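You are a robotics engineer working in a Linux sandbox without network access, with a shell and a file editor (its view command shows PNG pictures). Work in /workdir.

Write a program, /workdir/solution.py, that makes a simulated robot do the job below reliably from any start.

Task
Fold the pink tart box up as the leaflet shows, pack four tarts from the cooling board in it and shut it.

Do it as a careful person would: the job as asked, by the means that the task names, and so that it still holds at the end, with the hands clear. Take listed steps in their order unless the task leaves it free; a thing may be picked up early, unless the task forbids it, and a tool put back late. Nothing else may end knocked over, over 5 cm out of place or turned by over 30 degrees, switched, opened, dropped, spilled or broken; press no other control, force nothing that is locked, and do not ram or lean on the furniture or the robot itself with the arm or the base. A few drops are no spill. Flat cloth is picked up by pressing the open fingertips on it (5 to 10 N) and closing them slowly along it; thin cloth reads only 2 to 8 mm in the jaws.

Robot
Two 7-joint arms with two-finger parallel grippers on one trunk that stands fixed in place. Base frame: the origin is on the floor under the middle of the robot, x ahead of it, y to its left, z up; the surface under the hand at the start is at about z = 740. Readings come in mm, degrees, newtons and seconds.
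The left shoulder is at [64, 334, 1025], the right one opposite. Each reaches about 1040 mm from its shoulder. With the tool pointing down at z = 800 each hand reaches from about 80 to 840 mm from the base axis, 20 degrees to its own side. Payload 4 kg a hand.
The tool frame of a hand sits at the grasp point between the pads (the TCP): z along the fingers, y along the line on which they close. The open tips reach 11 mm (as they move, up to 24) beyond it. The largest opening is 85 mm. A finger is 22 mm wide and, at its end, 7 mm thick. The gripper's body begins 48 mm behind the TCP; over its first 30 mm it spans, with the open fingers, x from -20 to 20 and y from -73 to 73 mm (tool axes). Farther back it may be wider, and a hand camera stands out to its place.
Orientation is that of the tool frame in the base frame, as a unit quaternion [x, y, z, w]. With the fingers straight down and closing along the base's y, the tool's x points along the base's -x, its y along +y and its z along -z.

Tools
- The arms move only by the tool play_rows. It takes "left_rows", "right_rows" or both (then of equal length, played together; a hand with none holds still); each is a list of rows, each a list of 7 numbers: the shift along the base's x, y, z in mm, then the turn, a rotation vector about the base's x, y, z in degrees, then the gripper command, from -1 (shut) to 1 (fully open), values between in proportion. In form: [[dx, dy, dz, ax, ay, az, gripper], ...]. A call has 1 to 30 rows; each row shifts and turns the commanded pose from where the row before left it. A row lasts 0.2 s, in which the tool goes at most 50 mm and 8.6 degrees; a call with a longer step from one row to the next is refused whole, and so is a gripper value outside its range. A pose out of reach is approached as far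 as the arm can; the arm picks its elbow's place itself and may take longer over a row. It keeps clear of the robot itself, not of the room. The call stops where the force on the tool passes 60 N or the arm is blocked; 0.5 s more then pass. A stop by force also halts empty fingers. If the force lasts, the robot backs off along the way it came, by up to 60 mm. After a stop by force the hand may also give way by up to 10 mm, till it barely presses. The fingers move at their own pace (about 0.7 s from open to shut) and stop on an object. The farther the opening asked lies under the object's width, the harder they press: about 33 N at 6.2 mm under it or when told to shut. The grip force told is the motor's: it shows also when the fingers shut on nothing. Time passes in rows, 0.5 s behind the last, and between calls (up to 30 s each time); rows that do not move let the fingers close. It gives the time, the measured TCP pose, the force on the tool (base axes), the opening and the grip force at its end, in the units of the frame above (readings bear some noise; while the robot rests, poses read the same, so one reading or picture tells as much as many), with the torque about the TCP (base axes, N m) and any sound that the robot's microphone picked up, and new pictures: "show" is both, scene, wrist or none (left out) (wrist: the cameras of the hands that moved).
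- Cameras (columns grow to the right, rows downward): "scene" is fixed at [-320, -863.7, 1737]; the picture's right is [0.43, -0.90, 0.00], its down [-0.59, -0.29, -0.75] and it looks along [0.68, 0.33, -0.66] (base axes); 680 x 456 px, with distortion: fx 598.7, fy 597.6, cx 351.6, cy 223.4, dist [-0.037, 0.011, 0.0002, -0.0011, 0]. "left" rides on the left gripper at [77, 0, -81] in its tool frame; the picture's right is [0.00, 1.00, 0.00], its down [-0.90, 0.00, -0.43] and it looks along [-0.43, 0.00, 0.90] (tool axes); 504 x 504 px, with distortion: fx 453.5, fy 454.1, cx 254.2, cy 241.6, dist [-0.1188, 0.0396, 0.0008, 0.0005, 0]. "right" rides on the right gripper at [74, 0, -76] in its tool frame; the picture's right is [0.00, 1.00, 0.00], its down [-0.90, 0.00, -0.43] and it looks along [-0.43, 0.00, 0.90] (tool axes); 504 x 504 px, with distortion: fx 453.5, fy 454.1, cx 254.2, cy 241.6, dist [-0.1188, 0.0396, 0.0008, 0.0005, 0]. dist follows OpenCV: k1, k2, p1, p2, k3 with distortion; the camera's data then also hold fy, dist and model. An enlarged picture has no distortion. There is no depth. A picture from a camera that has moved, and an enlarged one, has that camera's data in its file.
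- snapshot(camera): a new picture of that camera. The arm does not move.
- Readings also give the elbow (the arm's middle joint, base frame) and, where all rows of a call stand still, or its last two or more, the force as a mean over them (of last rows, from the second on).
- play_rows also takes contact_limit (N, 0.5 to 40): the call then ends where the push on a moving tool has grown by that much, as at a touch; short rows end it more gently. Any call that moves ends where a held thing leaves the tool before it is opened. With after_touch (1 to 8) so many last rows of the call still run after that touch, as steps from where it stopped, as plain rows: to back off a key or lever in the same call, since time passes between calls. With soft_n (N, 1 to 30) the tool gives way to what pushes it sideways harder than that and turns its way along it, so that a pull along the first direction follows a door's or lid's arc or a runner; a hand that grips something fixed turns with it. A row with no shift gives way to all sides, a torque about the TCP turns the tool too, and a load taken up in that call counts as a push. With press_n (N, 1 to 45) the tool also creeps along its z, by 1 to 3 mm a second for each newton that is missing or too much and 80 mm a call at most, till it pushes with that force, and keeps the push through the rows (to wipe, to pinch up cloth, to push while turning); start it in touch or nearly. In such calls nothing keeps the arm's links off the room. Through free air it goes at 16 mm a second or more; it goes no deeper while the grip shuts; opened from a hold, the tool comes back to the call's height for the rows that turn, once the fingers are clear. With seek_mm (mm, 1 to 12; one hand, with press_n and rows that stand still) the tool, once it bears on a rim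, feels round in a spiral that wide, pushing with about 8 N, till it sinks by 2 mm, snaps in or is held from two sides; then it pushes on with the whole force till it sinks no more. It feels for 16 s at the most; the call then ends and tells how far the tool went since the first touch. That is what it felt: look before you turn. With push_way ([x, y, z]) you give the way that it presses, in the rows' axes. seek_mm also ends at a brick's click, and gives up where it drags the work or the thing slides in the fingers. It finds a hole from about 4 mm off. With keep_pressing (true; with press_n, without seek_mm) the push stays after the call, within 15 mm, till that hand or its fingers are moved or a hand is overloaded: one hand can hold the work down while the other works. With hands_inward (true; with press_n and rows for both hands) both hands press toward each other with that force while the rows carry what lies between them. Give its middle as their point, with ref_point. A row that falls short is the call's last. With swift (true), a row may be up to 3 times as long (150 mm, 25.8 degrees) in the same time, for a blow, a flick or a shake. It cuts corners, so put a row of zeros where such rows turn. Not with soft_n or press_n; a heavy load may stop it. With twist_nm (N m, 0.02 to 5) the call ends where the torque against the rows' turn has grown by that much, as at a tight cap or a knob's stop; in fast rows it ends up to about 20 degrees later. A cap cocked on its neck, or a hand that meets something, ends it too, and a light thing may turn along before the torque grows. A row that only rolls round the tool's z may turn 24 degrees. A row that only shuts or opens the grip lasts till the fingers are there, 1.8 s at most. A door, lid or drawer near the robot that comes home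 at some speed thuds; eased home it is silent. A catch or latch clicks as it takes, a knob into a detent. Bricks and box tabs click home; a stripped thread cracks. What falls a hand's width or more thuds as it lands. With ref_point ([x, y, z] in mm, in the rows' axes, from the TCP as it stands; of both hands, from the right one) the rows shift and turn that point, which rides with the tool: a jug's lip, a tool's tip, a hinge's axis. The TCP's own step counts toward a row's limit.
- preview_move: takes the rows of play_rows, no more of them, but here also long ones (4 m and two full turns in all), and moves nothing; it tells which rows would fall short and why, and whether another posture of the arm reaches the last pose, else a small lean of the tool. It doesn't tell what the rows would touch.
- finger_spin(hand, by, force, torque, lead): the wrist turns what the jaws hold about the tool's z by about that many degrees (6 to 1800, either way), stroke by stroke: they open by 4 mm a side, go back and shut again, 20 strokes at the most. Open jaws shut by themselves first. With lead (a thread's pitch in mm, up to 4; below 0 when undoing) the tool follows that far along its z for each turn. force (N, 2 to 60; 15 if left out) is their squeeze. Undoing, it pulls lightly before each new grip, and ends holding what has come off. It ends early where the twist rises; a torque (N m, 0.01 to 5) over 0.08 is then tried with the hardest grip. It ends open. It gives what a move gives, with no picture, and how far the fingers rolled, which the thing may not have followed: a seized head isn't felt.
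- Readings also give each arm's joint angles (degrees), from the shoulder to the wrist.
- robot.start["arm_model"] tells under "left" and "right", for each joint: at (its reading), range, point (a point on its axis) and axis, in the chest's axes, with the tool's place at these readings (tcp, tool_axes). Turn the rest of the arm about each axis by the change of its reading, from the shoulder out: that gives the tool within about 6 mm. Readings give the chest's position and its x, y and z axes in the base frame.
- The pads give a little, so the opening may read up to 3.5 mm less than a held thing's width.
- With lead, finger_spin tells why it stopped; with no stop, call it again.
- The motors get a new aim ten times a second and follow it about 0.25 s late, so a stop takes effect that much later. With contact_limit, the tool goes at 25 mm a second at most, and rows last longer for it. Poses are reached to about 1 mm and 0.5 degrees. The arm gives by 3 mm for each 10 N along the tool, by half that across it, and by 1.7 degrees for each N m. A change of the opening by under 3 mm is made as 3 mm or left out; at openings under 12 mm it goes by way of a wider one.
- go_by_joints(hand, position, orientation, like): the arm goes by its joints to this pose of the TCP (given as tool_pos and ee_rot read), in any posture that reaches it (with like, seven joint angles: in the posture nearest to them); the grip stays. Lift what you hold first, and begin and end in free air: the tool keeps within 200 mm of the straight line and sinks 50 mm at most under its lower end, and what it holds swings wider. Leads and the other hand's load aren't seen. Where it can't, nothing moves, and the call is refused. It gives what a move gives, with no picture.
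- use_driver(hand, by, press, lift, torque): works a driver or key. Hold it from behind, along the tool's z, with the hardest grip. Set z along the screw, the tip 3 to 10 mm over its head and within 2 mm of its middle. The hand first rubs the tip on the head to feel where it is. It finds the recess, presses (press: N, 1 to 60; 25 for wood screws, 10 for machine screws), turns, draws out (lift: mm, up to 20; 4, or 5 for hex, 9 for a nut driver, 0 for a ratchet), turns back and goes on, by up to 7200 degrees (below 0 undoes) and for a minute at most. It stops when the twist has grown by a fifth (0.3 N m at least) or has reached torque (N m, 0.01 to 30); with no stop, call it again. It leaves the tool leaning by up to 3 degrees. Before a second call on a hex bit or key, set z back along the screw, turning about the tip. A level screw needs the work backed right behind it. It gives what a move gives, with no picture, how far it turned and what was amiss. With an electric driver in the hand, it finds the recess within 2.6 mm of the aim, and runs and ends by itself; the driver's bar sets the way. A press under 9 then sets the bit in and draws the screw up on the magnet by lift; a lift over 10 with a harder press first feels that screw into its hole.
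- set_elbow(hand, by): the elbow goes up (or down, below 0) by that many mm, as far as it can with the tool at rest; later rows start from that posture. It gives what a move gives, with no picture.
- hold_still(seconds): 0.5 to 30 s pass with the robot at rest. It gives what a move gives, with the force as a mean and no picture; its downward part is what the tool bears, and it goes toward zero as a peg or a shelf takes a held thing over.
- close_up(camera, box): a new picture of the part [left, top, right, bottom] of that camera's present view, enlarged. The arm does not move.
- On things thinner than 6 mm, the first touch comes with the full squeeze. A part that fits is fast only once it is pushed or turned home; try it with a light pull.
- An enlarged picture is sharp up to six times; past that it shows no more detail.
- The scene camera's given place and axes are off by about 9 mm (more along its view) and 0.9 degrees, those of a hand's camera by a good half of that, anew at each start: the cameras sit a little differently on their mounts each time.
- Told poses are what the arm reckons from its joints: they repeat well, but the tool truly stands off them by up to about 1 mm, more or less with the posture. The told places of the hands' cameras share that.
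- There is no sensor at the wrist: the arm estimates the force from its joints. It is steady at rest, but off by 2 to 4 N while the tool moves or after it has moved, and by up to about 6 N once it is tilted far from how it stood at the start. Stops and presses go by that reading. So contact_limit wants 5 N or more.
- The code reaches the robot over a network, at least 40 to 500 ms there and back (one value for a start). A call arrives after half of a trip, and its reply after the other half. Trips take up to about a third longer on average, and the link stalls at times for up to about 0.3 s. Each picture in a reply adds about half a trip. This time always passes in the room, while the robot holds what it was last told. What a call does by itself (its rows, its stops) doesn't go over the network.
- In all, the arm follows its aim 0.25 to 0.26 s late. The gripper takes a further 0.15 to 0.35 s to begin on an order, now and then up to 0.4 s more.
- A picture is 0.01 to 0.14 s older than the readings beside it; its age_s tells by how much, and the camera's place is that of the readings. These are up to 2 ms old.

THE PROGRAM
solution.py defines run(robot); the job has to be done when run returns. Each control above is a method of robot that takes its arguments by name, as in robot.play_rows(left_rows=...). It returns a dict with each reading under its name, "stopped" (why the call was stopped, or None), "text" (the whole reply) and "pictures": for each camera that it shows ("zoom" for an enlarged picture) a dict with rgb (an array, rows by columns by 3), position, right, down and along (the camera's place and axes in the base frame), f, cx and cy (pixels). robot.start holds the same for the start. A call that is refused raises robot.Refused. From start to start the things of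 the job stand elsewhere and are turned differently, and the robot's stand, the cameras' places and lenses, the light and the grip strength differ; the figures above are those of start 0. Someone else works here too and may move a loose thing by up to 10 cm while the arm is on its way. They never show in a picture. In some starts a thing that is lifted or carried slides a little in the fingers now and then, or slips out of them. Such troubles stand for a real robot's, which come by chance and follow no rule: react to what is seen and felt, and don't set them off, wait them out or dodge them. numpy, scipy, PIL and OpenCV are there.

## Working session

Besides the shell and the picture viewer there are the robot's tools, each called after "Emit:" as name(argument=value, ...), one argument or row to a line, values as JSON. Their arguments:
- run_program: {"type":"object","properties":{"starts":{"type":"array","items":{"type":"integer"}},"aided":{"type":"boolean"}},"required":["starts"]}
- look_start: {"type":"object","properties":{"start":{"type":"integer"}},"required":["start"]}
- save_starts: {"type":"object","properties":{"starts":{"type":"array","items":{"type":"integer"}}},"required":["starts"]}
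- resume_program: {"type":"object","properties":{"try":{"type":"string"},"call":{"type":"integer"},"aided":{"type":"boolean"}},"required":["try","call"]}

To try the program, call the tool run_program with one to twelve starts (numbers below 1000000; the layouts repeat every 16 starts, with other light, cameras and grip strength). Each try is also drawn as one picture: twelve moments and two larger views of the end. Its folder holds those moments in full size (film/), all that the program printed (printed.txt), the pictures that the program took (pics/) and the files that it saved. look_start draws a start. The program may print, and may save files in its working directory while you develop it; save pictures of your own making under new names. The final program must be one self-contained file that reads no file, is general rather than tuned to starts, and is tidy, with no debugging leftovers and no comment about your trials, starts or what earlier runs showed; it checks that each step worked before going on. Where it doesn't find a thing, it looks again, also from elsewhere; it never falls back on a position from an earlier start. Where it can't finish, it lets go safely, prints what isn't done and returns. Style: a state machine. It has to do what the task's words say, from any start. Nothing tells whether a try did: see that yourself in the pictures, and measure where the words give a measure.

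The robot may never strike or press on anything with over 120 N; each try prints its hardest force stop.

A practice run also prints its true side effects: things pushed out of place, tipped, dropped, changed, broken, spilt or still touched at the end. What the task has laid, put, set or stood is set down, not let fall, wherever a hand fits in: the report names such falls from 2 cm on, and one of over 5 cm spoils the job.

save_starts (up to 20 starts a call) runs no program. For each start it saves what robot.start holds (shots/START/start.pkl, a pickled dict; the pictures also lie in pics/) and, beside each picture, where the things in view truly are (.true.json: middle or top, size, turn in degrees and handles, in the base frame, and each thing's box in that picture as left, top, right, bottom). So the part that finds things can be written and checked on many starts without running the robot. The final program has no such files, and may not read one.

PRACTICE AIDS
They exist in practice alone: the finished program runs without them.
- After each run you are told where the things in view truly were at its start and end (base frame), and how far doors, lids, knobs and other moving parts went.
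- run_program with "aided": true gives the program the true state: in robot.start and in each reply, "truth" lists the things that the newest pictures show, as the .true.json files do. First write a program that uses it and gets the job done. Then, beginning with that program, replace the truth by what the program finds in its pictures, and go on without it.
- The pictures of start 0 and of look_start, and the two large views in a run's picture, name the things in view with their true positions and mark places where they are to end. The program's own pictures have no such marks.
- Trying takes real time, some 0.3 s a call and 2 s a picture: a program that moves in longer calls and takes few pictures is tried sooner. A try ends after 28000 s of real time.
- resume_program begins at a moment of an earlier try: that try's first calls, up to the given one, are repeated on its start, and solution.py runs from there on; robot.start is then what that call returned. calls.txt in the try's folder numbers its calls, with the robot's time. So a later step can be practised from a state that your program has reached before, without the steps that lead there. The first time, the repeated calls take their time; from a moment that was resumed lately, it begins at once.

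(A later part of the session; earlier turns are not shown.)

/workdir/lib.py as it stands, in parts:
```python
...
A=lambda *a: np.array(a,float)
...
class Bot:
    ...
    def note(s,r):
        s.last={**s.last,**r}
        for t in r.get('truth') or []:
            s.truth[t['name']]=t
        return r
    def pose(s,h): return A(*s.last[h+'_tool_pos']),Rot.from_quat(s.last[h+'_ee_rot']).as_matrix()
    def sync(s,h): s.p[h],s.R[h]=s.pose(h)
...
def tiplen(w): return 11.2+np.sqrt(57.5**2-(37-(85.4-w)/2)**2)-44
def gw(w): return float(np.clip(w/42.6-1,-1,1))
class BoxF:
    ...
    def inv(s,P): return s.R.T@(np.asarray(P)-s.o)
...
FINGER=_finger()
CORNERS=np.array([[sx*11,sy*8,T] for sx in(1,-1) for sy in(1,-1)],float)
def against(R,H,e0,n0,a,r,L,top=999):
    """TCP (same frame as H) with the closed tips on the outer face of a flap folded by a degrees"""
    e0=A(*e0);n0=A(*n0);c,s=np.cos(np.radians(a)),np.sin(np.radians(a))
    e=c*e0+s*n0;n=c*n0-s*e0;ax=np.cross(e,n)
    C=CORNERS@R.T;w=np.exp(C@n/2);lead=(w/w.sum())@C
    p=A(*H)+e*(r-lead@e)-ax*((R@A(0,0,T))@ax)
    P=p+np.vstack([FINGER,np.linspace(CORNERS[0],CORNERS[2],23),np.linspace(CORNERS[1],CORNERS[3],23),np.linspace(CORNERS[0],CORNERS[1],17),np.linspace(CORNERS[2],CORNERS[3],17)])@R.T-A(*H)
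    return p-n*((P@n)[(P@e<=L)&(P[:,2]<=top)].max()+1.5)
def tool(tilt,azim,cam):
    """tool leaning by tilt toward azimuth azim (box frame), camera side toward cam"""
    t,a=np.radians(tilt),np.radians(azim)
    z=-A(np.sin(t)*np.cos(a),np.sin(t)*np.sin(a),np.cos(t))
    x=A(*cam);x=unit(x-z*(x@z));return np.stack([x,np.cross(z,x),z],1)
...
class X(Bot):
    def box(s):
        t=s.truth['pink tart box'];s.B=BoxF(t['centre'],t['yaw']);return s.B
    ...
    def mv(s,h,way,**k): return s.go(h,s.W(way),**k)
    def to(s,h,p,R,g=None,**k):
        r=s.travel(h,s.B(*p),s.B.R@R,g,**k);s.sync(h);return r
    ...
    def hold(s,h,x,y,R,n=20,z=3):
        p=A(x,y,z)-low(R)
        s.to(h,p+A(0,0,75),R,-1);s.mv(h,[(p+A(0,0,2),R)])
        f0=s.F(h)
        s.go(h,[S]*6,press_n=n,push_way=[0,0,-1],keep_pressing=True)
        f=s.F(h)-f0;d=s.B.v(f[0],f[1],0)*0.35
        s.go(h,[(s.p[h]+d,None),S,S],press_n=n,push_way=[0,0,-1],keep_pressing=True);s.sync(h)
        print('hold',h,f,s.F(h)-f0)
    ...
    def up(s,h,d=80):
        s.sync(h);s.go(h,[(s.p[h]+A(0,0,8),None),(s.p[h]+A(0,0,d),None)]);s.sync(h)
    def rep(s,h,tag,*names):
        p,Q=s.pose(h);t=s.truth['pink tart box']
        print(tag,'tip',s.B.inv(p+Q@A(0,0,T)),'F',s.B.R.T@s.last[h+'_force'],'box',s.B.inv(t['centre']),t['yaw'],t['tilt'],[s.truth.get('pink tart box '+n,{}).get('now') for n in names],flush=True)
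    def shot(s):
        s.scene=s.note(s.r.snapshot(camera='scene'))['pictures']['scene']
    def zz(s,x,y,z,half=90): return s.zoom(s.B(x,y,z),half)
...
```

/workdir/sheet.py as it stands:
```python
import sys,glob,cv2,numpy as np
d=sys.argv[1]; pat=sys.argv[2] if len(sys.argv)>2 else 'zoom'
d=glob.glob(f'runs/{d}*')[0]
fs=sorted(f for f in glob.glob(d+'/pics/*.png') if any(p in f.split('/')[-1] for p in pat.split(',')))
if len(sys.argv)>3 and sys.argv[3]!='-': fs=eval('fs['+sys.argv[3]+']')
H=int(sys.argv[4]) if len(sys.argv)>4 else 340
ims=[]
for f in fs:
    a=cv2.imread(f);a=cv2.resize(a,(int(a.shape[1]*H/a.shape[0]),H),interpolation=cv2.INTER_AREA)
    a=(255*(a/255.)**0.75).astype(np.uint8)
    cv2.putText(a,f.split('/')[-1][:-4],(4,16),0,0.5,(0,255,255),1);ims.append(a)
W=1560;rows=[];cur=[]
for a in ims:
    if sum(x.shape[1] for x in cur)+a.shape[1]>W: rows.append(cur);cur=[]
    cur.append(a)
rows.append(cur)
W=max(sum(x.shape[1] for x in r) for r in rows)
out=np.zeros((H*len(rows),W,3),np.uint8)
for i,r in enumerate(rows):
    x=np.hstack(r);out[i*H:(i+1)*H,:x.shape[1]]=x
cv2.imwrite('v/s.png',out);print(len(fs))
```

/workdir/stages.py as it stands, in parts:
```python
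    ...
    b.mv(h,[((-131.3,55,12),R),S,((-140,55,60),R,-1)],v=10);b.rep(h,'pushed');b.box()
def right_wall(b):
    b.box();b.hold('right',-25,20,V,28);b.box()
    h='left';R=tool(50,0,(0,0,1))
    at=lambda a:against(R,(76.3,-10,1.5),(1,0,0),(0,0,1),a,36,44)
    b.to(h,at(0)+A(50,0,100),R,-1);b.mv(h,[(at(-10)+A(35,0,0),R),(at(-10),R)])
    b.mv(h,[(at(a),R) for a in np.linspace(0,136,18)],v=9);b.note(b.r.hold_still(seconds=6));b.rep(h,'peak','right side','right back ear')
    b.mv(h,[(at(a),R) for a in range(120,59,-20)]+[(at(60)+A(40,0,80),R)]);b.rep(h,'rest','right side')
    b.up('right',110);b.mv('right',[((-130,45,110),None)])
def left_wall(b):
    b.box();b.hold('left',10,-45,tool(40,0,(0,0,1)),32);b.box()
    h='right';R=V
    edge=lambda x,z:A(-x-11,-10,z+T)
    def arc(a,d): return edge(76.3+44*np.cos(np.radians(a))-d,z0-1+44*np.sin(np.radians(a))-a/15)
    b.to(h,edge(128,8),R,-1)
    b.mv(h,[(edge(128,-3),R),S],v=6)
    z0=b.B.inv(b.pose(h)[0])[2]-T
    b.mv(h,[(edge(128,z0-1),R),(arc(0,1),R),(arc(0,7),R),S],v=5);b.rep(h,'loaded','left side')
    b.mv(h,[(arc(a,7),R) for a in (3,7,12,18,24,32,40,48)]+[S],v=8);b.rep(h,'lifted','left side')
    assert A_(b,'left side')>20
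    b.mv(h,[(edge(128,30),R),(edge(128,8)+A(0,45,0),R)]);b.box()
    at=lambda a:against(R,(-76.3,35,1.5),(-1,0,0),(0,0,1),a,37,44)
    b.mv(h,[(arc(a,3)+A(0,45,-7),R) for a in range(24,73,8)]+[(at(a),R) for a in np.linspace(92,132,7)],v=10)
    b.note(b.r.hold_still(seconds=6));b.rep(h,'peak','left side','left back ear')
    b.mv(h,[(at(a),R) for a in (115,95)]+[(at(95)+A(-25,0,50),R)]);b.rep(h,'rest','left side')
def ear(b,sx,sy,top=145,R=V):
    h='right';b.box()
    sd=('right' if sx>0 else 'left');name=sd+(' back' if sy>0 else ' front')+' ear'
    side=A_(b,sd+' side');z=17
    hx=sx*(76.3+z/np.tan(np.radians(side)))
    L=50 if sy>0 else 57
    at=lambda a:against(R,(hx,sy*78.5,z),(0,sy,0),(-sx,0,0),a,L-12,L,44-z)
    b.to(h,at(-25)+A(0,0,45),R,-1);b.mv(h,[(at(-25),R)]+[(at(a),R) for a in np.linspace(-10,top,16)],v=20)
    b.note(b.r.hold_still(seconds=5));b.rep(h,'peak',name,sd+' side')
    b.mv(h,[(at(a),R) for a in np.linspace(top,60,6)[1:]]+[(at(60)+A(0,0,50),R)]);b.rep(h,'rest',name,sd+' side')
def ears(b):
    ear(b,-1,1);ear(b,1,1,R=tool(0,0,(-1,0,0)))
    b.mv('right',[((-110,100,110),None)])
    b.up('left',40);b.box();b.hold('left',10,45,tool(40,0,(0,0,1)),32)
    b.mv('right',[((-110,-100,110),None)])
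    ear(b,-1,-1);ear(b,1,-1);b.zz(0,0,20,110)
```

```bash
cd /workdir && python3 sheet.py 023 zoom - 600; tail -3 runs/023_start4/calls.txt
```

```text
1
49 128.4 s hold_still
50 130.4 s play_rows
51 130.5 s close_up
```

View /workdir/v/s.png

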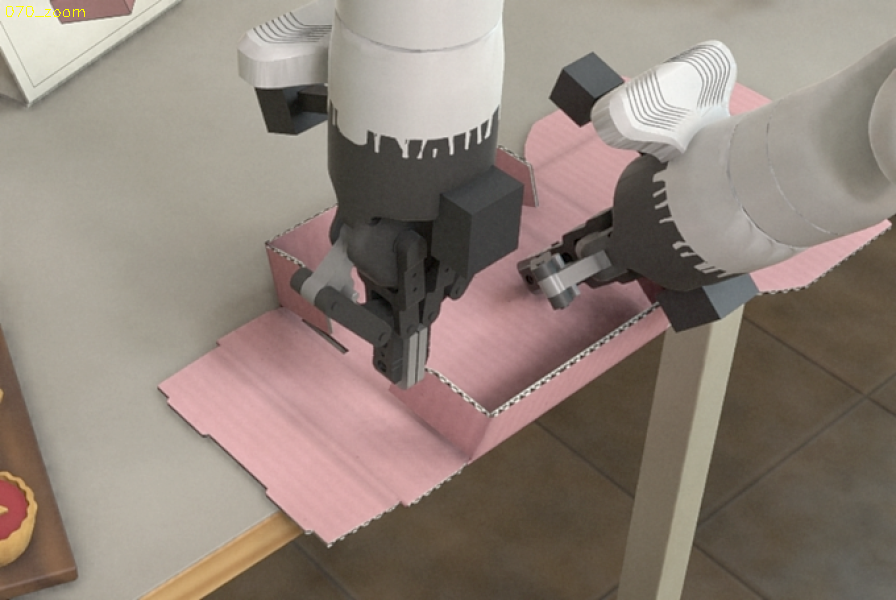

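```bash
cd /workdir && python3 - <<'EOF'
s=open('lib.py').read()
s=s.replace("def against(R,H,e0,n0,a,r,L,top=999):","def against(R,H,e0,n0,a,r,L,top=999,xmax=999):")
s=s.replace("[(P@e<=L)&(P[:,2]<=top)].max()","[(P@e<=L)&(P[:,2]<=top)&(P[:,0]<=xmax)].max()")
open('lib.py','w').write(s)
EOF
cat >> stages.py <<'EOF'
FN=('front wall','wall top','inner wall','left front ear','right front ear','left side','right side')
def front_up(b):
    b.box();b.mv('right',[((-120,-60,120),None)]);b.up('left',60);b.mv('left',[((120,-60,120),None)])
    b.box();b.hold('right',-20,30,V,28);b.box()
    h='left';R=tool(50,0,(0,0,1))
    def at(a):
        x=np.interp(a,[35,70],[63,52])
        return against(R,(x,-81.5,1.5),(0,-1,0),(0,0,1),a,np.interp(a,[0,60],[50,36]),94,xmax=77-x)
    b.to(h,at(0)+A(70,0,70),R,-1);b.mv(h,[(at(-8)+A(50,0,0),R),(at(-8),R)]);b.rep(h,'under',*FN)
    b.mv(h,[(at(a),R) for a in np.linspace(0,50,8)],v=9);b.rep(h,'half',*FN)
    b.mv(h,[(at(a),R) for a in np.linspace(56,95,6)],v=9);b.note(b.r.hold_still(seconds=4));b.rep(h,'peak',*FN);b.zz(0,-80,30)
    b.mv(h,[(at(a),R) for a in (70,45)]+[(at(45)+A(40,-30,10),R)]);b.sync(h);b.rep(h,'rest',*FN)
def jaws(pu,pl,x,lean=30):
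    pu=A(0,*pu);pl=A(0,*pl);w=np.linalg.norm(pu-pl);c=(pu-pl)/w;d0=A(0,c[2],-c[1]);l=np.radians(lean)
    z=d0*np.cos(l)-A(1,0,0)*np.sin(l);xx=-A(1,0,0)*np.cos(l)-d0*np.sin(l)
    R=np.stack([xx,np.cross(z,xx),z],1)
    return ((pu+pl)/2+A(x,0,0)-R@A(-11,0,tiplen(w)),R,gw(w))
def roll(b):
    b.box();h='left';x=25
    K=[((-150,62),(-178,28)),((-100,70),(-128,36)),((-56,69),(-84,35)),((-47,52),(-83,33)),((-46,32),(-83,27)),((-56,20),(-84,20)),((-72,18),(-83,18))]
    P=[jaws(*k,x) for k in K]
    b.mv(h,[((110,-200,70),None)])
    b.to(h,*P[0]);b.rep(h,'k0',*FN);print(b.last['left_joint angles'])
    for i,p in enumerate(P[1:]):
        b.mv(h,[p,S],v=8,w=5);b.rep(h,f'k{i+1}',*FN);b.zz(0,-80,30,70)
    r=b.mv(h,[(None,None,-1),S]);b.rep(h,'shut',*FN);print(r['text'][:600]);b.zz(0,-80,30,70)
    b.mv(h,[(None,None,gw(35)),S,(P[-1][0]+A(20,0,70),None)]);b.rep(h,'off',*FN);b.zz(0,-80,30,70)
EOF
cat > solution.py <<'EOF'
import sys
sys.path.insert(0,'/workdir')
from stages import *
def run(robot):
    b=X(robot);b.shot()
    front_up(b);roll(b)
EOF
```

```text
(no output)
```

Emit:
resume_program(
  try="023_start4",
  call=51,
  aided=true,
)

```text
start 4: the program ran to its end; ended at 175 s after 33 calls; force stops 0; side effects: tart box is still touched; picture: runs/024_start4/film.png
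truly, at the start (base frame, mm): pink tart box middle [597.0, -400.0, 741.0], turned 146.0 degrees; tart middle [779.0, -252.0, 759.0], turned -81.0 degrees; pink tart box inside top [596.0, -401.0, 743.0], turned 146.0 degrees; tart middle [815.0, -327.0, 759.0], turned -44.0 degrees; tart middle [743.0, -177.0, 759.0], turned -118.0 degrees; tart middle [707.0, -102.0, 759.0], turned -155.0 degrees; pink tart box lid middle [484.0, -566.0, 741.0], turned to 0.0 degrees (shut 90.0, open 0.0); pink tart box left lid wing middle [556.0, -618.0, 741.0], turned to 0.0 degrees (shut 90.0, open 0.0); pink tart box lid flap middle [431.0, -643.0, 741.0], turned to 0.0 degrees (shut 90.0, open 0.0); pink tart box right lid wing middle [409.0, -519.0, 741.0], turned to 0.0 degrees (shut 90.0, open 0.0); pink tart box back wall middle [539.0, -485.0, 741.0], turned to -0.0 degrees (shut 90.0, open 0.0); pink tart box left back ear middle [621.0, -540.0, 741.0], turned to 0.0 degrees (shut 90.0, open 0.0); pink tart box right back ear middle [459.0, -430.0, 741.0], turned to 0.0 degrees (shut 90.0, open 0.0); crate end middle [287.0, -731.0, 810.0], turned -135.0 degrees; tart box leaflet middle [754.0, -706.0, 873.0], turned -119.0 degrees; pink tart box left side middle [679.0, -455.0, 741.0], turned to 0.0 degrees (shut 90.0, open 0.0)
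truly, at the end (base frame, mm): pink tart box middle [470.0, -289.0, 741.0], turned 135.0 degrees; tart middle [779.0, -252.0, 759.0], turned -81.0 degrees; pink tart box inside top [468.0, -290.0, 743.0], turned 135.0 degrees; tart middle [815.0, -327.0, 759.0], turned -44.0 degrees; tart middle [743.0, -177.0, 759.0], turned -118.0 degrees; tart middle [707.0, -102.0, 759.0], turned -155.0 degrees; pink tart box left back ear middle [456.0, -391.0, 770.0], turned to 80.2 degrees (shut 90.0, open 0.0); pink tart box left side middle [530.0, -349.0, 761.0], turned to 67.4 degrees (shut 90.0, open 0.0); pink tart box inner wall middle [527.0, -232.0, 796.0], turned to 1.6 degrees (shut 90.0, open 0.0); pink tart box back wall middle [397.0, -362.0, 741.0], turned to 0.3 degrees (shut 90.0, open 0.0); pink tart box right front ear middle [480.0, -193.0, 772.0], turned to 96.5 degrees (shut 90.0, open 0.0); pink tart box wall top middle [541.0, -218.0, 781.0], turned to 80.5 degrees (shut 90.0, open 0.0); pink tart box right back ear middle [364.0, -305.0, 770.0], turned to 71.2 degrees (shut 90.0, open 0.0); pink tart box front wall middle [535.0, -224.0, 760.0], turned to 59.8 degrees (shut 90.0, open 0.0); pink tart box right side middle [409.0, -229.0, 761.0], turned to 66.3 degrees (shut 90.0, open 0.0); pink tart box left front ear middle [565.0, -278.0, 772.0], turned to 96.8 degrees (shut 90.0, open 0.0)
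truly, parts that move: pink tart box lid turns from 90 (shut) to 0 (open) degrees: 0 at the start, -0.2 to 0 on the way, -0.1 at the end; pink tart box left lid wing turns from 90 (shut) to 0 (open) degrees: 0 at the start, 0 to 0 on the way, 0 at the end; pink tart box lid flap turns from 90 (shut) to 0 (open) degrees: 0 at the start, 0 to 0 on the way, 0 at the end; pink tart box right lid wing turns from 90 (shut) to 0 (open) degrees: 0 at the start, 0 to 0 on the way, -0 at the end; pink tart box back wall turns from 90 (shut) to 0 (open) degrees: -0 at the start, -0 to 0.3 on the way, 0.3 at the end; pink tart box left back ear turns from 90 (shut) to 0 (open) degrees: 0 at the start, 0 to 138.5 on the way, 80.2 at the end; pink tart box right back ear turns from 90 (shut) to 0 (open) degrees: 0 at the start, 0 to 135.2 on the way, 71.2 at the end; pink tart box left side turns from 90 (shut) to 0 (open) degrees: 0 at the start, -0.1 to 127.4 on the way, 67.4 at the end
hold right [ 3.1  5.  27.7] [ 1.5  2.9 26.8]
under tip [  62.9 -124.9  -34. ] F [-1.6 -0.8 -1.4] box [0. 0. 1.] 136.0 0 [0.2, -0.0, -0.0, 82.4, 80.1, 71.4, 75.0]
half tip [  61.8 -132.8    8.5] F [ 3.9 -5.9 -4.5] box [-1.4  0.   1. ] 135.0 0 [34.9, 0.8, -0.0, 82.4, 80.1, 71.4, 75.0]
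peak tip [ 51.6 -96.8  41.8] F [-1.1 -3.6 -2.9] box [-2.1 -0.7  1. ] 135.0 0 [90.7, 1.4, 0.9, 90.6, 90.6, 71.3, 73.7]
rest tip [  99.5 -161.3   18.4] F [-1.2 -0.9 -1.5] box [-2.1 -0.7  1. ] 135.0 0 [50.0, 1.4, 0.9, 82.5, 80.2, 71.3, 73.7]
k0 tip [  15.2 -165.9   47.9] F [ 1.5 -2.1 -1.1] box [0. 0. 1.] 135.0 0 [49.9, 1.4, 0.9, 82.5, 80.2, 71.3, 73.7]
[-6.4, 88.8, -74.9, 69.8, 30.9, 38.2, 0.1]
k1 tip [  14.4 -117.9   54.3] F [ 1.2 -2.8 -0.9] box [0. 0. 1.] 135.0 0 [76.5, 2.5, 2.0, 84.4, 84.8, 71.3, 73.2]
k2 tip [ 12.9 -75.8  54.7] F [-0.5 -5.7  1.3] box [0. 0. 1.] 135.0 0 [99.1, 13.0, 9.6, 122.9, 128.2, 69.6, 71.8]
k3 tip [ 14.  -68.2  47.8] F [-0.9 -5.   1.7] box [0. 0. 1.] 135.0 0 [104.3, 42.9, 10.9, 138.5, 145.5, 66.7, 69.0]
k4 tip [ 11.6 -57.4  48.1] F [ 0.1  4.4 15.5] box [0. 0. 1.] 135.0 0 [105.0, 53.4, 11.3, 148.6, 146.7, 69.2, 66.3]
k5 tip [ 15.3 -67.6  27.6] F [-1.2  1.1  2.4] box [0. 0. 1.] 135.0 0 [103.6, 121.4, 6.4, 170.8, 170.5, 68.1, 66.5]
k6 tip [ 15.4 -74.8  27.6] F [-0.6  2.   4.5] box [0. 0. 1.] 135.0 0 [88.3, 141.8, 3.4, 166.1, 165.7, 67.8, 66.4]
shut tip [ 15.4 -75.   27.6] F [-0.8  1.8  4.6] box [0. 0. 1.] 135.0 0 [88.2, 142.4, 2.9, 166.1, 165.7, 67.8, 66.4]
clock: 171.6
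left_tool_pos: [503.5, -216.2, 788.6]
left_ee_rot: [0.892, -0.366, 0.242, 0.106]
left_force: [-0.7, -1.8, 4.6]
left_mean force: [-0.94, -1.63, 4.63]
left_torque: [-0.03, 0.39, 0.19]
left_width: 18.2
left_finger_force: 22.7
left_joint angles: [46.4, 52.8, -10.3, 84.3, 40.3, 16.2, -42.0]
left_elbow: [295.0, 92.0, 1279.9]
right_tool_pos: [464.1, -324.1, 766.1]
right_ee_rot: [0.927, -0.376, 0.005, -0.003]
right_force: [1.8, -2.8, 27.2]
right_mean force: [1.81, -2.87, 27.14]
right_still pressing with: 28
right_torque: [0.22, 0.54, 0.01]
right_width: 0.0
right_finger_force: 13.1
right_j
off tip [ 36.5 -79.   91.6] F [-0.1 -2.4 -1.8] box [0. 0. 1.] 135.0 0 [59.8, 80.6, 1.6, 98.1, 97.7, 67.4, 66.3]
```

```bash
cd /workdir && python3 sheet.py 024 zoom -9: 340; cat runs/024_start4/calls.txt | sed -n 52,70p
```

```text
9
52 130.7 s snapshot
53 132.2 s play_rows
54 133.5 s play_rows
55 135.0 s play_rows
56 136.4 s play_rows
57 138.2 s play_rows
58 140.0 s play_rows
59 141.2 s play_rows
60 142.7 s play_rows
61 144.2 s play_rows
62 146.6 s play_rows
63 149.0 s play_rows
64 153.6 s hold_still
65 153.7 s close_up
66 155.3 s play_rows
67 156.3 s play_rows
68 158.5 s play_rows
69 160.7 s play_rows
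70 160.8 s close_up
```

View /workdir/v/s.png

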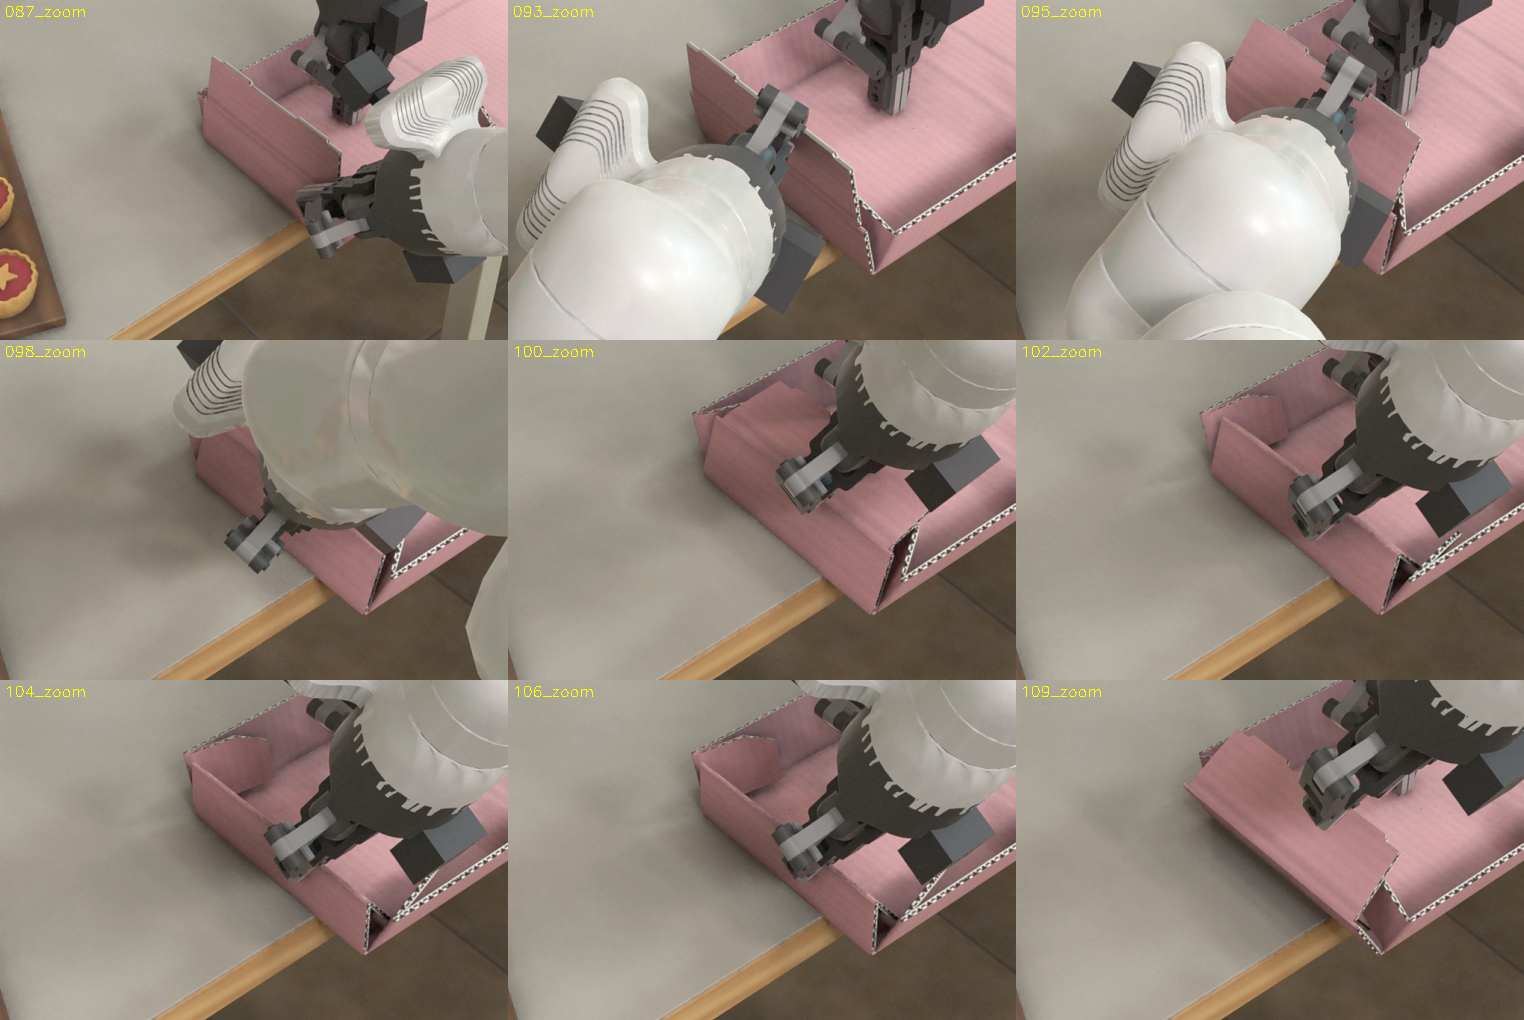

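```bash
cd /workdir
python3 - <<'EOF'
import json,glob,numpy as np
from collections import defaultdict
D=defaultdict(list)
for f in glob.glob('/workdir/shots/*/pics/*.true.json'):
    T={t['name']:t for t in json.load(open(f))['things']}
    if 'pink tart box' not in T: continue
    b=T['pink tart box'];a=np.radians(b['yaw']);R=np.array([[np.cos(a),np.sin(a)],[-np.sin(a),np.cos(a)]])
    for n,t in T.items():
        if 'pivot' in t: D[n].append([*(R@(np.array(t['pivot'][:2])-b['centre'][:2])),*(R@(np.array(t['centre'][:2])-b['centre'][:2]))])
for n,v in D.items(): print(n,len(v),np.round(np.mean(v,0),1))
s=open('stages.py').read()
s=s.replace("def right_wall(b):","""def felt(b,h,H,e0,n0,L):
    p,R=b.pose(h);P=b.B.inv(p)+FINGER@(b.B.R.T@R).T-A(*H)
    u,v=P@A(*e0),P@A(*n0);r=np.hypot(u,v);k=r<=L
    return np.degrees(np.arctan2(v,u)+np.arcsin(1.5/r))[k].max()
def overfold(b,h,R,H,e0,n0,L,a0,top,names,r=None):
    r=r or L-7
    at=lambda a:against(R,H,e0,n0,a,r,L)
    n=np.cos(np.radians(top))*A(*n0)-np.sin(np.radians(top))*A(*e0)
    lead=n*A(.62,.62,.33);f=4
    b.mv(h,[(at(a),R) for a in np.linspace(a0,top,int((top-a0)/8)+2)]+[(at(top)+lead*f,R)],v=10)
    for k in range(5):
        a=felt(b,h,H,e0,n0,L);b.rep(h,f'f={f:.1f} felt {a:.1f}',*names)
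        f=np.clip(f+(top-a)*1.5,0,25)
        b.mv(h,[(at(top)+lead*f,R),S,S])
    b.note(b.r.hold_still(seconds=2));b.rep(h,f'f={f:.1f} felt {felt(b,h,H,e0,n0,L):.1f}',*names)
    b.mv(h,[(at(a),R) for a in (top-15,top-35,top-55,top-70)])
    return at(top-70)
def right_wall(b):""")
i=s.index("    b.mv(h,[(at(a),R) for a in np.linspace(0,136,18)]");j=s.index("    b.up('right',110)")
s=s[:i]+"""    p=overfold(b,h,R,(76.3,-10,1.5),(1,0,0),(0,0,1),44,0,154,('right side','right back ear'))
    b.mv(h,[(p+A(40,0,80),R)]);b.rep(h,'rest','right side','right back ear')
"""+s[j:]
i=s.index("    b.mv(h,[(arc(a,3)+A(0,45,-7)");j=s.index("def ear(")
s=s[:i]+"""    b.mv(h,[(arc(a,3)+A(0,45,-7),R) for a in range(24,73,8)],v=10)
    p=overfold(b,h,R,(-76.3,35,1.5),(-1,0,0),(0,0,1),44,92,154,('left side','left back ear'))
    b.mv(h,[(p+A(-25,0,50),R)]);b.rep(h,'rest','left side','left back ear')
"""+s[j:]
s=s.replace("b.to(h,at(-25)+A(0,0,45),R,-1);b.mv(h,[(at(-25),R)]+[(at(a),R) for a in np.linspace(-10,top,16)],v=20)","b.to(h,at(-50)+A(0,0,45),R,-1);b.mv(h,[(at(-50),R)]+[(at(a),R) for a in np.linspace(-35,top,18)],v=20)")
s=s.replace("b.box();b.hold('left',10,-45,","b.box();b.hold('left',10,-55,").replace("b.up('left',40);b.box();b.hold('left',10,45,","b.up('left',75);b.box();b.hold('left',10,52,")
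open('stages.py','w').write(s)
EOF
cat > solution.py <<'EOF'
import sys
sys.path.insert(0,'/workdir')
from stages import *
def run(robot):
    b=X(robot);b.shot()
    right_wall(b);left_wall(b);ears(b)
EOF
```

```text
pink tart box back wall 48 [0.000e+00 8.160e+01 1.000e-01 1.034e+02]
pink tart box lid 45 [  0.  124.7   0.  201.4]
pink tart box right back ear 48 [ 98.8  78.4  97.8 102.7]
pink tart box right lid wing 45 [ 71.8 201.3  88.5 204.2]
pink tart box left back ear 39 [-98.8  78.2 -98.  102.6]
pink tart box left lid wing 39 [-72.  201.4 -88.4 204. ]
pink tart box lid flap 36 [ -0.  277.7  -0.  294.8]
pink tart box right side 36 [76.5  0.1 98.1  0. ]
pink tart box left side 30 [-76.4   0.  -98.3   0.1]
pink tart box right front ear 15 [  98.9  -77.9   98.1 -105.1]
pink tart box inner wall 3 [  -0.4 -130.5   -0.3 -152.6]
pink tart box wall top 6 [   0.2 -124.6   -0.2 -127.9]
pink tart box front wall 9 [  -0.2  -81.6   -0.  -102.8]
```

Emit:
resume_program(
  try="023_start4",
  call=4,
  aided=true,
)

```text
start 4: the program ran to its end; ended at 140 s after 61 calls; force stops 0; side effects: tart box is still touched; tart box right back ear is still touched; picture: runs/025_start4/film.png
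truly, at the start (base frame, mm): pink tart box middle [597.0, -400.0, 741.0], turned 146.0 degrees; tart middle [779.0, -252.0, 759.0], turned -81.0 degrees; pink tart box inside top [596.0, -401.0, 743.0], turned 146.0 degrees; tart middle [815.0, -327.0, 759.0], turned -44.0 degrees; tart middle [743.0, -177.0, 759.0], turned -118.0 degrees; tart middle [707.0, -102.0, 759.0], turned -155.0 degrees; pink tart box lid middle [484.0, -566.0, 741.0], turned to 0.0 degrees (shut 90.0, open 0.0); pink tart box left lid wing middle [556.0, -618.0, 741.0], turned to 0.0 degrees (shut 90.0, open 0.0); pink tart box lid flap middle [431.0, -643.0, 741.0], turned to 0.0 degrees (shut 90.0, open 0.0); pink tart box right lid wing middle [409.0, -519.0, 741.0], turned to 0.0 degrees (shut 90.0, open 0.0); pink tart box back wall middle [539.0, -485.0, 741.0], turned to -0.0 degrees (shut 90.0, open 0.0); pink tart box left back ear middle [621.0, -540.0, 741.0], turned to 0.0 degrees (shut 90.0, open 0.0); pink tart box right back ear middle [459.0, -430.0, 741.0], turned to 0.0 degrees (shut 90.0, open 0.0); crate end middle [287.0, -731.0, 810.0], turned -135.0 degrees; tart box leaflet middle [754.0, -706.0, 873.0], turned -119.0 degrees; pink tart box left side middle [679.0, -455.0, 741.0], turned to 0.0 degrees (shut 90.0, open 0.0)
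truly, at the end (base frame, mm): pink tart box middle [472.0, -293.0, 741.0], turned 134.0 degrees; tart middle [779.0, -252.0, 759.0], turned -81.0 degrees; pink tart box inside top [471.0, -295.0, 743.0], turned 134.0 degrees; tart middle [815.0, -327.0, 759.0], turned -44.0 degrees; tart middle [743.0, -177.0, 759.0], turned -118.0 degrees; tart middle [707.0, -102.0, 759.0], turned -155.0 degrees; pink tart box right back ear middle [375.0, -314.0, 762.0], turned to 75.8 degrees (shut 90.0, open 0.0); pink tart box back wall middle [397.0, -365.0, 741.0], turned to 0.4 degrees (shut 90.0, open 0.0); pink tart box left back ear middle [450.0, -389.0, 764.0], turned to 81.2 degrees (shut 90.0, open 0.0); pink tart box right front ear middle [497.0, -201.0, 762.0], turned to 82.1 degrees (shut 90.0, open 0.0); pink tart box right side middle [419.0, -239.0, 763.0], turned to 92.1 degrees (shut 90.0, open 0.0); pink tart box front wall middle [546.0, -222.0, 742.0], turned to -0.0 degrees (shut 90.0, open 0.0); pink tart box wall top middle [564.0, -205.0, 742.0], turned to -0.0 degrees (shut 90.0, open 0.0); pink tart box left side middle [526.0, -349.0, 763.0], turned to 86.4 degrees (shut 90.0, open 0.0); pink tart box inner wall middle [582.0, -187.0, 742.0], turned to -0.0 degrees (shut 90.0, open 0.0); pink tart box left front ear middle [566.0, -273.0, 765.0], turned to 82.0 degrees (shut 90.0, open 0.0)
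truly, parts that move: pink tart box lid turns from 90 (shut) to 0 (open) degrees: 0 at the start, -0.2 to 0 on the way, -0.2 at the end; pink tart box left lid wing turns from 90 (shut) to 0 (open) degrees: 0 at the start, 0 to 0 on the way, 0 at the end; pink tart box lid flap turns from 90 (shut) to 0 (open) degrees: 0 at the start, 0 to 0 on the way, 0 at the end; pink tart box right lid wing turns from 90 (shut) to 0 (open) degrees: 0 at the start, 0 to 0 on the way, -0 at the end; pink tart box back wall turns from 90 (shut) to 0 (open) degrees: -0 at the start, -0 to 0.4 on the way, 0.4 at the end; pink tart box left back ear turns from 90 (shut) to 0 (open) degrees: 0 at the start, -64.5 to 139.2 on the way, 81.2 at the end; pink tart box right back ear turns from 90 (shut) to 0 (open) degrees: 0 at the start, -50.5 to 140.2 on the way, 75.8 at the end; pink tart box left side turns from 90 (shut) to 0 (open) degrees: 0 at the start, -0.1 to 156.4 on the way, 86.4 at the end
hold right [ 4.2  6.  30.2] [ 2.5  2.7 29.3]
f=4.0 felt 147.0 tip [38.6 -9.1 31.7] F [10.7 -2.3  5.4] box [-3.5 -0.6  1. ] 135.0 0 [142.3, -15.0]
f=14.5 felt 151.8 tip [36.6 -9.2 29.2] F [12.2 -3.   7.9] box [-3.5 -0.6  1. ] 135.0 0 [147.1, -28.3]
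f=17.8 felt 154.4 tip [35.3 -9.3 27.8] F [12.3 -2.6  7. ] box [-3.5 -0.6  1. ] 135.0 0 [150.0, -40.1]
f=17.2 felt 156.0 tip [33.5 -9.  27.5] F [ 8.5 -2.1  5. ] box [-4.2  0.1  1. ] 135.0 0 [152.1, -49.5]
f=14.2 felt 156.1 tip [33.3 -8.9 27.6] F [ 6.8 -1.9  4.5] box [-4.2  0.1  1. ] 135.0 0 [152.2, -50.5]
f=11.0 felt 155.4 tip [33.5 -9.  28.1] F [ 4.4 -1.8  3.1] box [-4.2  0.1  1. ] 135.0 0 [151.1, -48.5]
rest tip [128.1  -9.5 109.1] F [-2.7 -1.2 -2.4] box [-4.2  0.1  1. ] 135.0 0 [89.0, -24.4]
hold left [12.6 -2.8 31.2] [ 5.1 -1.  30.7]
loaded tip [-130.1   -9.    -0.4] F [-10.1  -0.4  -0.1] box [0. 0. 1.] 135.0 0 [0.4]
lifted tip [-117.    -8.    30.9] F [-10.8   1.1   1.8] box [0. 0. 1.] 135.0 0 [46.8]
f=4.0 felt 143.1 tip [-59.1  35.4  24.7] F [-7.3  1.3 11.4] box [0. 0. 1.] 134.0 0 [140.5, -10.5]
f=20.3 felt 149.3 tip [-56.7  35.2  21.6] F [-9.   3.2 14.2] box [0. 0. 1.] 134.0 0 [146.9, -27.9]
f=25.0 felt 154.1 tip [-55.1  35.2  19. ] F [-9.6  2.8 13. ] box [0. 0. 1.] 134.0 0 [151.6, -45.8]
f=24.9 felt 158.4 tip [-53.7  35.1  16.6] F [-8.8  1.7  8.3] box [0. 0. 1.] 134.0 0 [156.4, -63.9]
f=18.3 felt 157.8 tip [-53.9  35.2  16.9] F [-7.6  0.8  6.3] box [0. 0. 1.] 134.0 0 [156.1, -64.5]
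f=12.6 felt 156.0 tip [-54.4  35.1  17.9] F [-5.2 -0.1  5.9] box [0. 0. 1.] 134.0 0 [153.9, -58.9]
rest tip [-119.1   35.8   87.6] F [-0.6 -0.4  0.2] box [0. 0. 1.] 134.0 0 [90.1, -31.6]
peak tip [-40.7  57.7  17.1] F [0.3 1.1 1.3] box [0. 0. 1.] 134.0 0 [139.1, 88.1]
rest tip [-56.9 109.3  68.5] F [-1.8 -0.   0. ] box [0. 0. 1.] 134.0 0 [81.3, 86.8]
peak tip [40.7 57.3 17. ] F [-2.6 -0.8  2.1] box [-1.4 -0.   1. ] 134.0 0 [140.1, 87.5]
rest tip [ 57.1 109.8  67.4] F [-0.9 -1.1 -0.5] box [-1.4 -0.   1. ] 134.0 0 [81.5, 86.5]
hold left [12.3 -2.5 32.2] [ 4.4 -0.8 31.3]
peak tip [-37.8 -51.4  16.8] F [ 0.2 -0.6 -0.6] box [-1.4 -0.   1. ] 134.0 0 [141.2, 86.8]
rest tip [ -51.2 -112.5   66.6] F [-2.3 -0.4  0.5] box [-1.4 -0.   1. ] 134.0 0 [82.0, 86.4]
peak tip [ 35.6 -52.1  16.5] F [-1.7 -0.9 -1.6] box [0. 0. 1.] 134.0 0 [141.0, 92.1]
rest tip [  50.1 -112.3   67. ] F [-2.1 -0.2 -1. ] box [0. 0. 1.] 134.0 0 [82.1, 92.1]
```

```bash
cd /workdir && tail -1 runs/025_start4/calls.txt && sed -i 's/    right_wall(b);left_wall(b);ears(b)/    front_up(b);roll(b)/' solution.py && sed -i "s/;print(r\['text'\]\[:600\])/;print([ (k,v) for k,v in r.items() if 'sound' in k or 'heard' in k],b.last['left_width'])/" stages.py
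```

```text
65 140.1 s close_up
```

Emit:
resume_program(
  try="025_start4",
  call=65,
  aided=true,
)

```text
start 4: the program ran to its end; ended at 184 s after 33 calls; force stops 0; side effects: tart box is still touched; picture: runs/026_start4/film.png
truly, at the start (base frame, mm): pink tart box middle [597.0, -400.0, 741.0], turned 146.0 degrees; tart middle [779.0, -252.0, 759.0], turned -81.0 degrees; pink tart box inside top [596.0, -401.0, 743.0], turned 146.0 degrees; tart middle [815.0, -327.0, 759.0], turned -44.0 degrees; tart middle [743.0, -177.0, 759.0], turned -118.0 degrees; tart middle [707.0, -102.0, 759.0], turned -155.0 degrees; pink tart box lid middle [484.0, -566.0, 741.0], turned to 0.0 degrees (shut 90.0, open 0.0); pink tart box left lid wing middle [556.0, -618.0, 741.0], turned to 0.0 degrees (shut 90.0, open 0.0); pink tart box lid flap middle [431.0, -643.0, 741.0], turned to 0.0 degrees (shut 90.0, open 0.0); pink tart box right lid wing middle [409.0, -519.0, 741.0], turned to 0.0 degrees (shut 90.0, open 0.0); pink tart box back wall middle [539.0, -485.0, 741.0], turned to -0.0 degrees (shut 90.0, open 0.0); pink tart box left back ear middle [621.0, -540.0, 741.0], turned to 0.0 degrees (shut 90.0, open 0.0); pink tart box right back ear middle [459.0, -430.0, 741.0], turned to 0.0 degrees (shut 90.0, open 0.0); crate end middle [287.0, -731.0, 810.0], turned -135.0 degrees; tart box leaflet middle [754.0, -706.0, 873.0], turned -119.0 degrees; pink tart box left side middle [679.0, -455.0, 741.0], turned to 0.0 degrees (shut 90.0, open 0.0)
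truly, at the end (base frame, mm): pink tart box middle [472.0, -289.0, 741.0], turned 132.0 degrees; tart middle [779.0, -252.0, 759.0], turned -81.0 degrees; pink tart box inside top [471.0, -290.0, 743.0], turned 132.0 degrees; tart middle [815.0, -327.0, 759.0], turned -44.0 degrees; tart middle [743.0, -177.0, 759.0], turned -118.0 degrees; tart middle [707.0, -102.0, 759.0], turned -155.0 degrees; pink tart box left back ear middle [446.0, -383.0, 763.0], turned to 81.2 degrees (shut 90.0, open 0.0); pink tart box left side middle [523.0, -345.0, 763.0], turned to 90.2 degrees (shut 90.0, open 0.0); pink tart box inner wall middle [539.0, -228.0, 796.0], turned to 30.9 degrees (shut 90.0, open 0.0); pink tart box back wall middle [395.0, -358.0, 741.0], turned to 0.3 degrees (shut 90.0, open 0.0); pink tart box right front ear middle [498.0, -198.0, 763.0], turned to 86.5 degrees (shut 90.0, open 0.0); pink tart box right back ear middle [374.0, -306.0, 763.0], turned to 75.5 degrees (shut 90.0, open 0.0); pink tart box wall top middle [551.0, -217.0, 779.0], turned to 54.0 degrees (shut 90.0, open 0.0); pink tart box right side middle [420.0, -232.0, 763.0], turned to 89.1 degrees (shut 90.0, open 0.0); pink tart box front wall middle [542.0, -225.0, 759.0], turned to 52.2 degrees (shut 90.0, open 0.0); pink tart box lid middle [323.0, -424.0, 742.0], turned to -0.3 degrees (shut 90.0, open 0.0)
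truly, parts that move: pink tart box lid turns from 90 (shut) to 0 (open) degrees: 0 at the start, -0.3 to 0 on the way, -0.3 at the end; pink tart box left lid wing turns from 90 (shut) to 0 (open) degrees: 0 at the start, 0 to 0 on the way, 0 at the end; pink tart box lid flap turns from 90 (shut) to 0 (open) degrees: 0 at the start, 0 to 0 on the way, 0 at the end; pink tart box right lid wing turns from 90 (shut) to 0 (open) degrees: 0 at the start, 0 to 0 on the way, -0 at the end; pink tart box back wall turns from 90 (shut) to 0 (open) degrees: -0 at the start, -0 to 0.4 on the way, 0.3 at the end; pink tart box left back ear turns from 90 (shut) to 0 (open) degrees: 0 at the start, -64.5 to 139.2 on the way, 81.2 at the end; pink tart box right back ear turns from 90 (shut) to 0 (open) degrees: 0 at the start, -50.5 to 140.2 on the way, 75.5 at the end; pink tart box left side turns from 90 (shut) to 0 (open) degrees: 0 at the start, -0.1 to 156.4 on the way, 90.2 at the end
hold right [ 5.4  5.  27.6] [ 2.8  4.4 26.8]
under tip [  63.  -124.4  -34.3] F [-1.  -1.9 -1.7] box [0. 0. 1.] 134.0 0 [0.2, -0.0, -0.0, 81.9, 82.0, 86.4, 89.4]
half tip [  61.1 -131.6    8.9] F [ 5.8 -4.5 -3.5] box [-0.7 -0.7  1. ] 133.0 0 [37.1, 1.0, -0.0, 81.9, 82.7, 86.4, 87.7]
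peak tip [ 52.7 -99.1  39.5] F [-0.7 -6.  -5.3] box [-2.8 -1.5  1. ] 132.0 0 [90.6, 1.4, 0.6, 90.2, 90.2, 84.8, 85.7]
rest tip [  99.9 -159.9   18. ] F [-2.7 -1.7 -1.3] box [-2.8 -1.5  1. ] 132.0 0 [50.0, 1.4, 0.6, 82.7, 83.4, 84.8, 85.7]
k0 tip [  14.3 -168.6   46.7] F [ 1.  -2.4 -0.6] box [0. 0. 1.] 132.0 0 [50.0, 1.4, 0.6, 82.7, 83.4, 84.8, 85.7]
[-3.4, 87.1, -70.0, 63.0, 19.8, 42.7, 9.8]
k1 tip [  14.2 -115.9   55.4] F [ 0.1 -3.2 -1.3] box [0. 0. 1.] 132.0 0 [78.0, 2.6, 2.1, 87.6, 87.7, 84.3, 84.7]
k2 tip [ 12.8 -75.8  55.9] F [-1.3 -6.2  1.2] box [0. 0. 1.] 132.0 0 [91.2, 25.2, 11.8, 99.0, 99.3, 84.0, 84.4]
k3 tip [ 13.2 -68.   48.8] F [-0.3 -5.8  2.5] box [0. 0. 1.] 132.0 0 [91.2, 60.6, 11.6, 99.0, 99.3, 84.0, 84.3]
k4 tip [ 12.8 -64.8  41.8] F [ 1.3 -2.6  8.2] box [0. 0. 1.] 132.0 0 [90.9, 63.2, 39.6, 98.1, 98.1, 85.4, 85.4]
k5 tip [ 13.9 -68.8  29.9] F [-0.7 -3.2  4.3] box [0. 0. 1.] 132.0 0 [90.7, 96.9, 36.7, 92.6, 92.6, 90.4, 90.4]
k6 tip [ 14.3 -74.5  25.9] F [-3.   0.1  1.8] box [0. 0. 1.] 132.0 0 [88.7, 96.6, 61.2, 89.5, 89.5, 90.4, 90.3]
shut tip [ 14.3 -74.6  25.9] F [-2.3 -0.1  2.5] box [0. 0. 1.] 132.0 0 [88.6, 96.6, 61.3, 89.5, 89.5, 90.4, 90.3]
[] 18.9
off tip [ 35.6 -76.7  93.2] F [-0.3 -1.2 -1.6] box [0. 0. 1.] 132.0 0 [52.2, 54.0, 30.9, 87.3, 86.5, 90.2, 89.1]
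```

```bash
cd /workdir && grep -n "" runs/026_start4/calls.txt | sed -n 76,84p | cut -d: -f2 | tr '\n' ';' && python3 - <<'EOF'
s=open('stages.py').read()
i=s.index("def roll(b)")
s=s[:i]+'''def snd(r): return [(k,v) for k,v in r.items() if k not in('text','truth','pictures') and isinstance(v,str)]
def roll(b):
    b.box();h='left';x=20
    K=[((-150,62),(-178,28)),((-100,70),(-128,36)),((-56,69),(-84,35)),((-45,52),(-83,33)),((-43,32),(-83,25)),((-50,18),(-84,18)),((-56,7),(-84,7)),((-66,7),(-84,7))]
    P=[jaws(*k,x) for k in K]
    b.mv(h,[((110,-200,70),None)])
    b.to(h,*P[0])
    b.mv(h,P[1:4],v=8,w=5);b.rep(h,'k3',*FN)
    for i,p in enumerate(P[4:]):
        r=b.mv(h,[p,S,S],v=6,w=5);b.rep(h,f'k{i+4}',*FN);print(snd(r),b.last['left_width'],b.last['left_finger_force'])
    r=b.mv(h,[(P[-1][0]+A(0,-3,0),None,-1),S,S,S]);b.rep(h,'shut',*FN);print(snd(r),b.last['left_width'],b.last['left_finger_force']);b.zz(0,-80,30,70)
    r=b.mv(h,[(None,None,gw(35)),S,S,(P[-1][0]+A(20,0,70),None)]);b.rep(h,'off',*FN);print(snd(r));b.zz(0,-80,30,70)
'''
open('stages.py','w').write(s)
EOF
sed -i 's/    front_up(b);roll(b)/    roll(b)/' solution.py
```

```text
76 155.2 s play_rows;77 157.6 s play_rows;78 162.2 s hold_still;79 162.3 s close_up;80 164.0 s play_rows;81 164.9 s play_rows;82 167.8 s play_rows;83 170.8 s play_rows;84 170.9 s close_up;
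```

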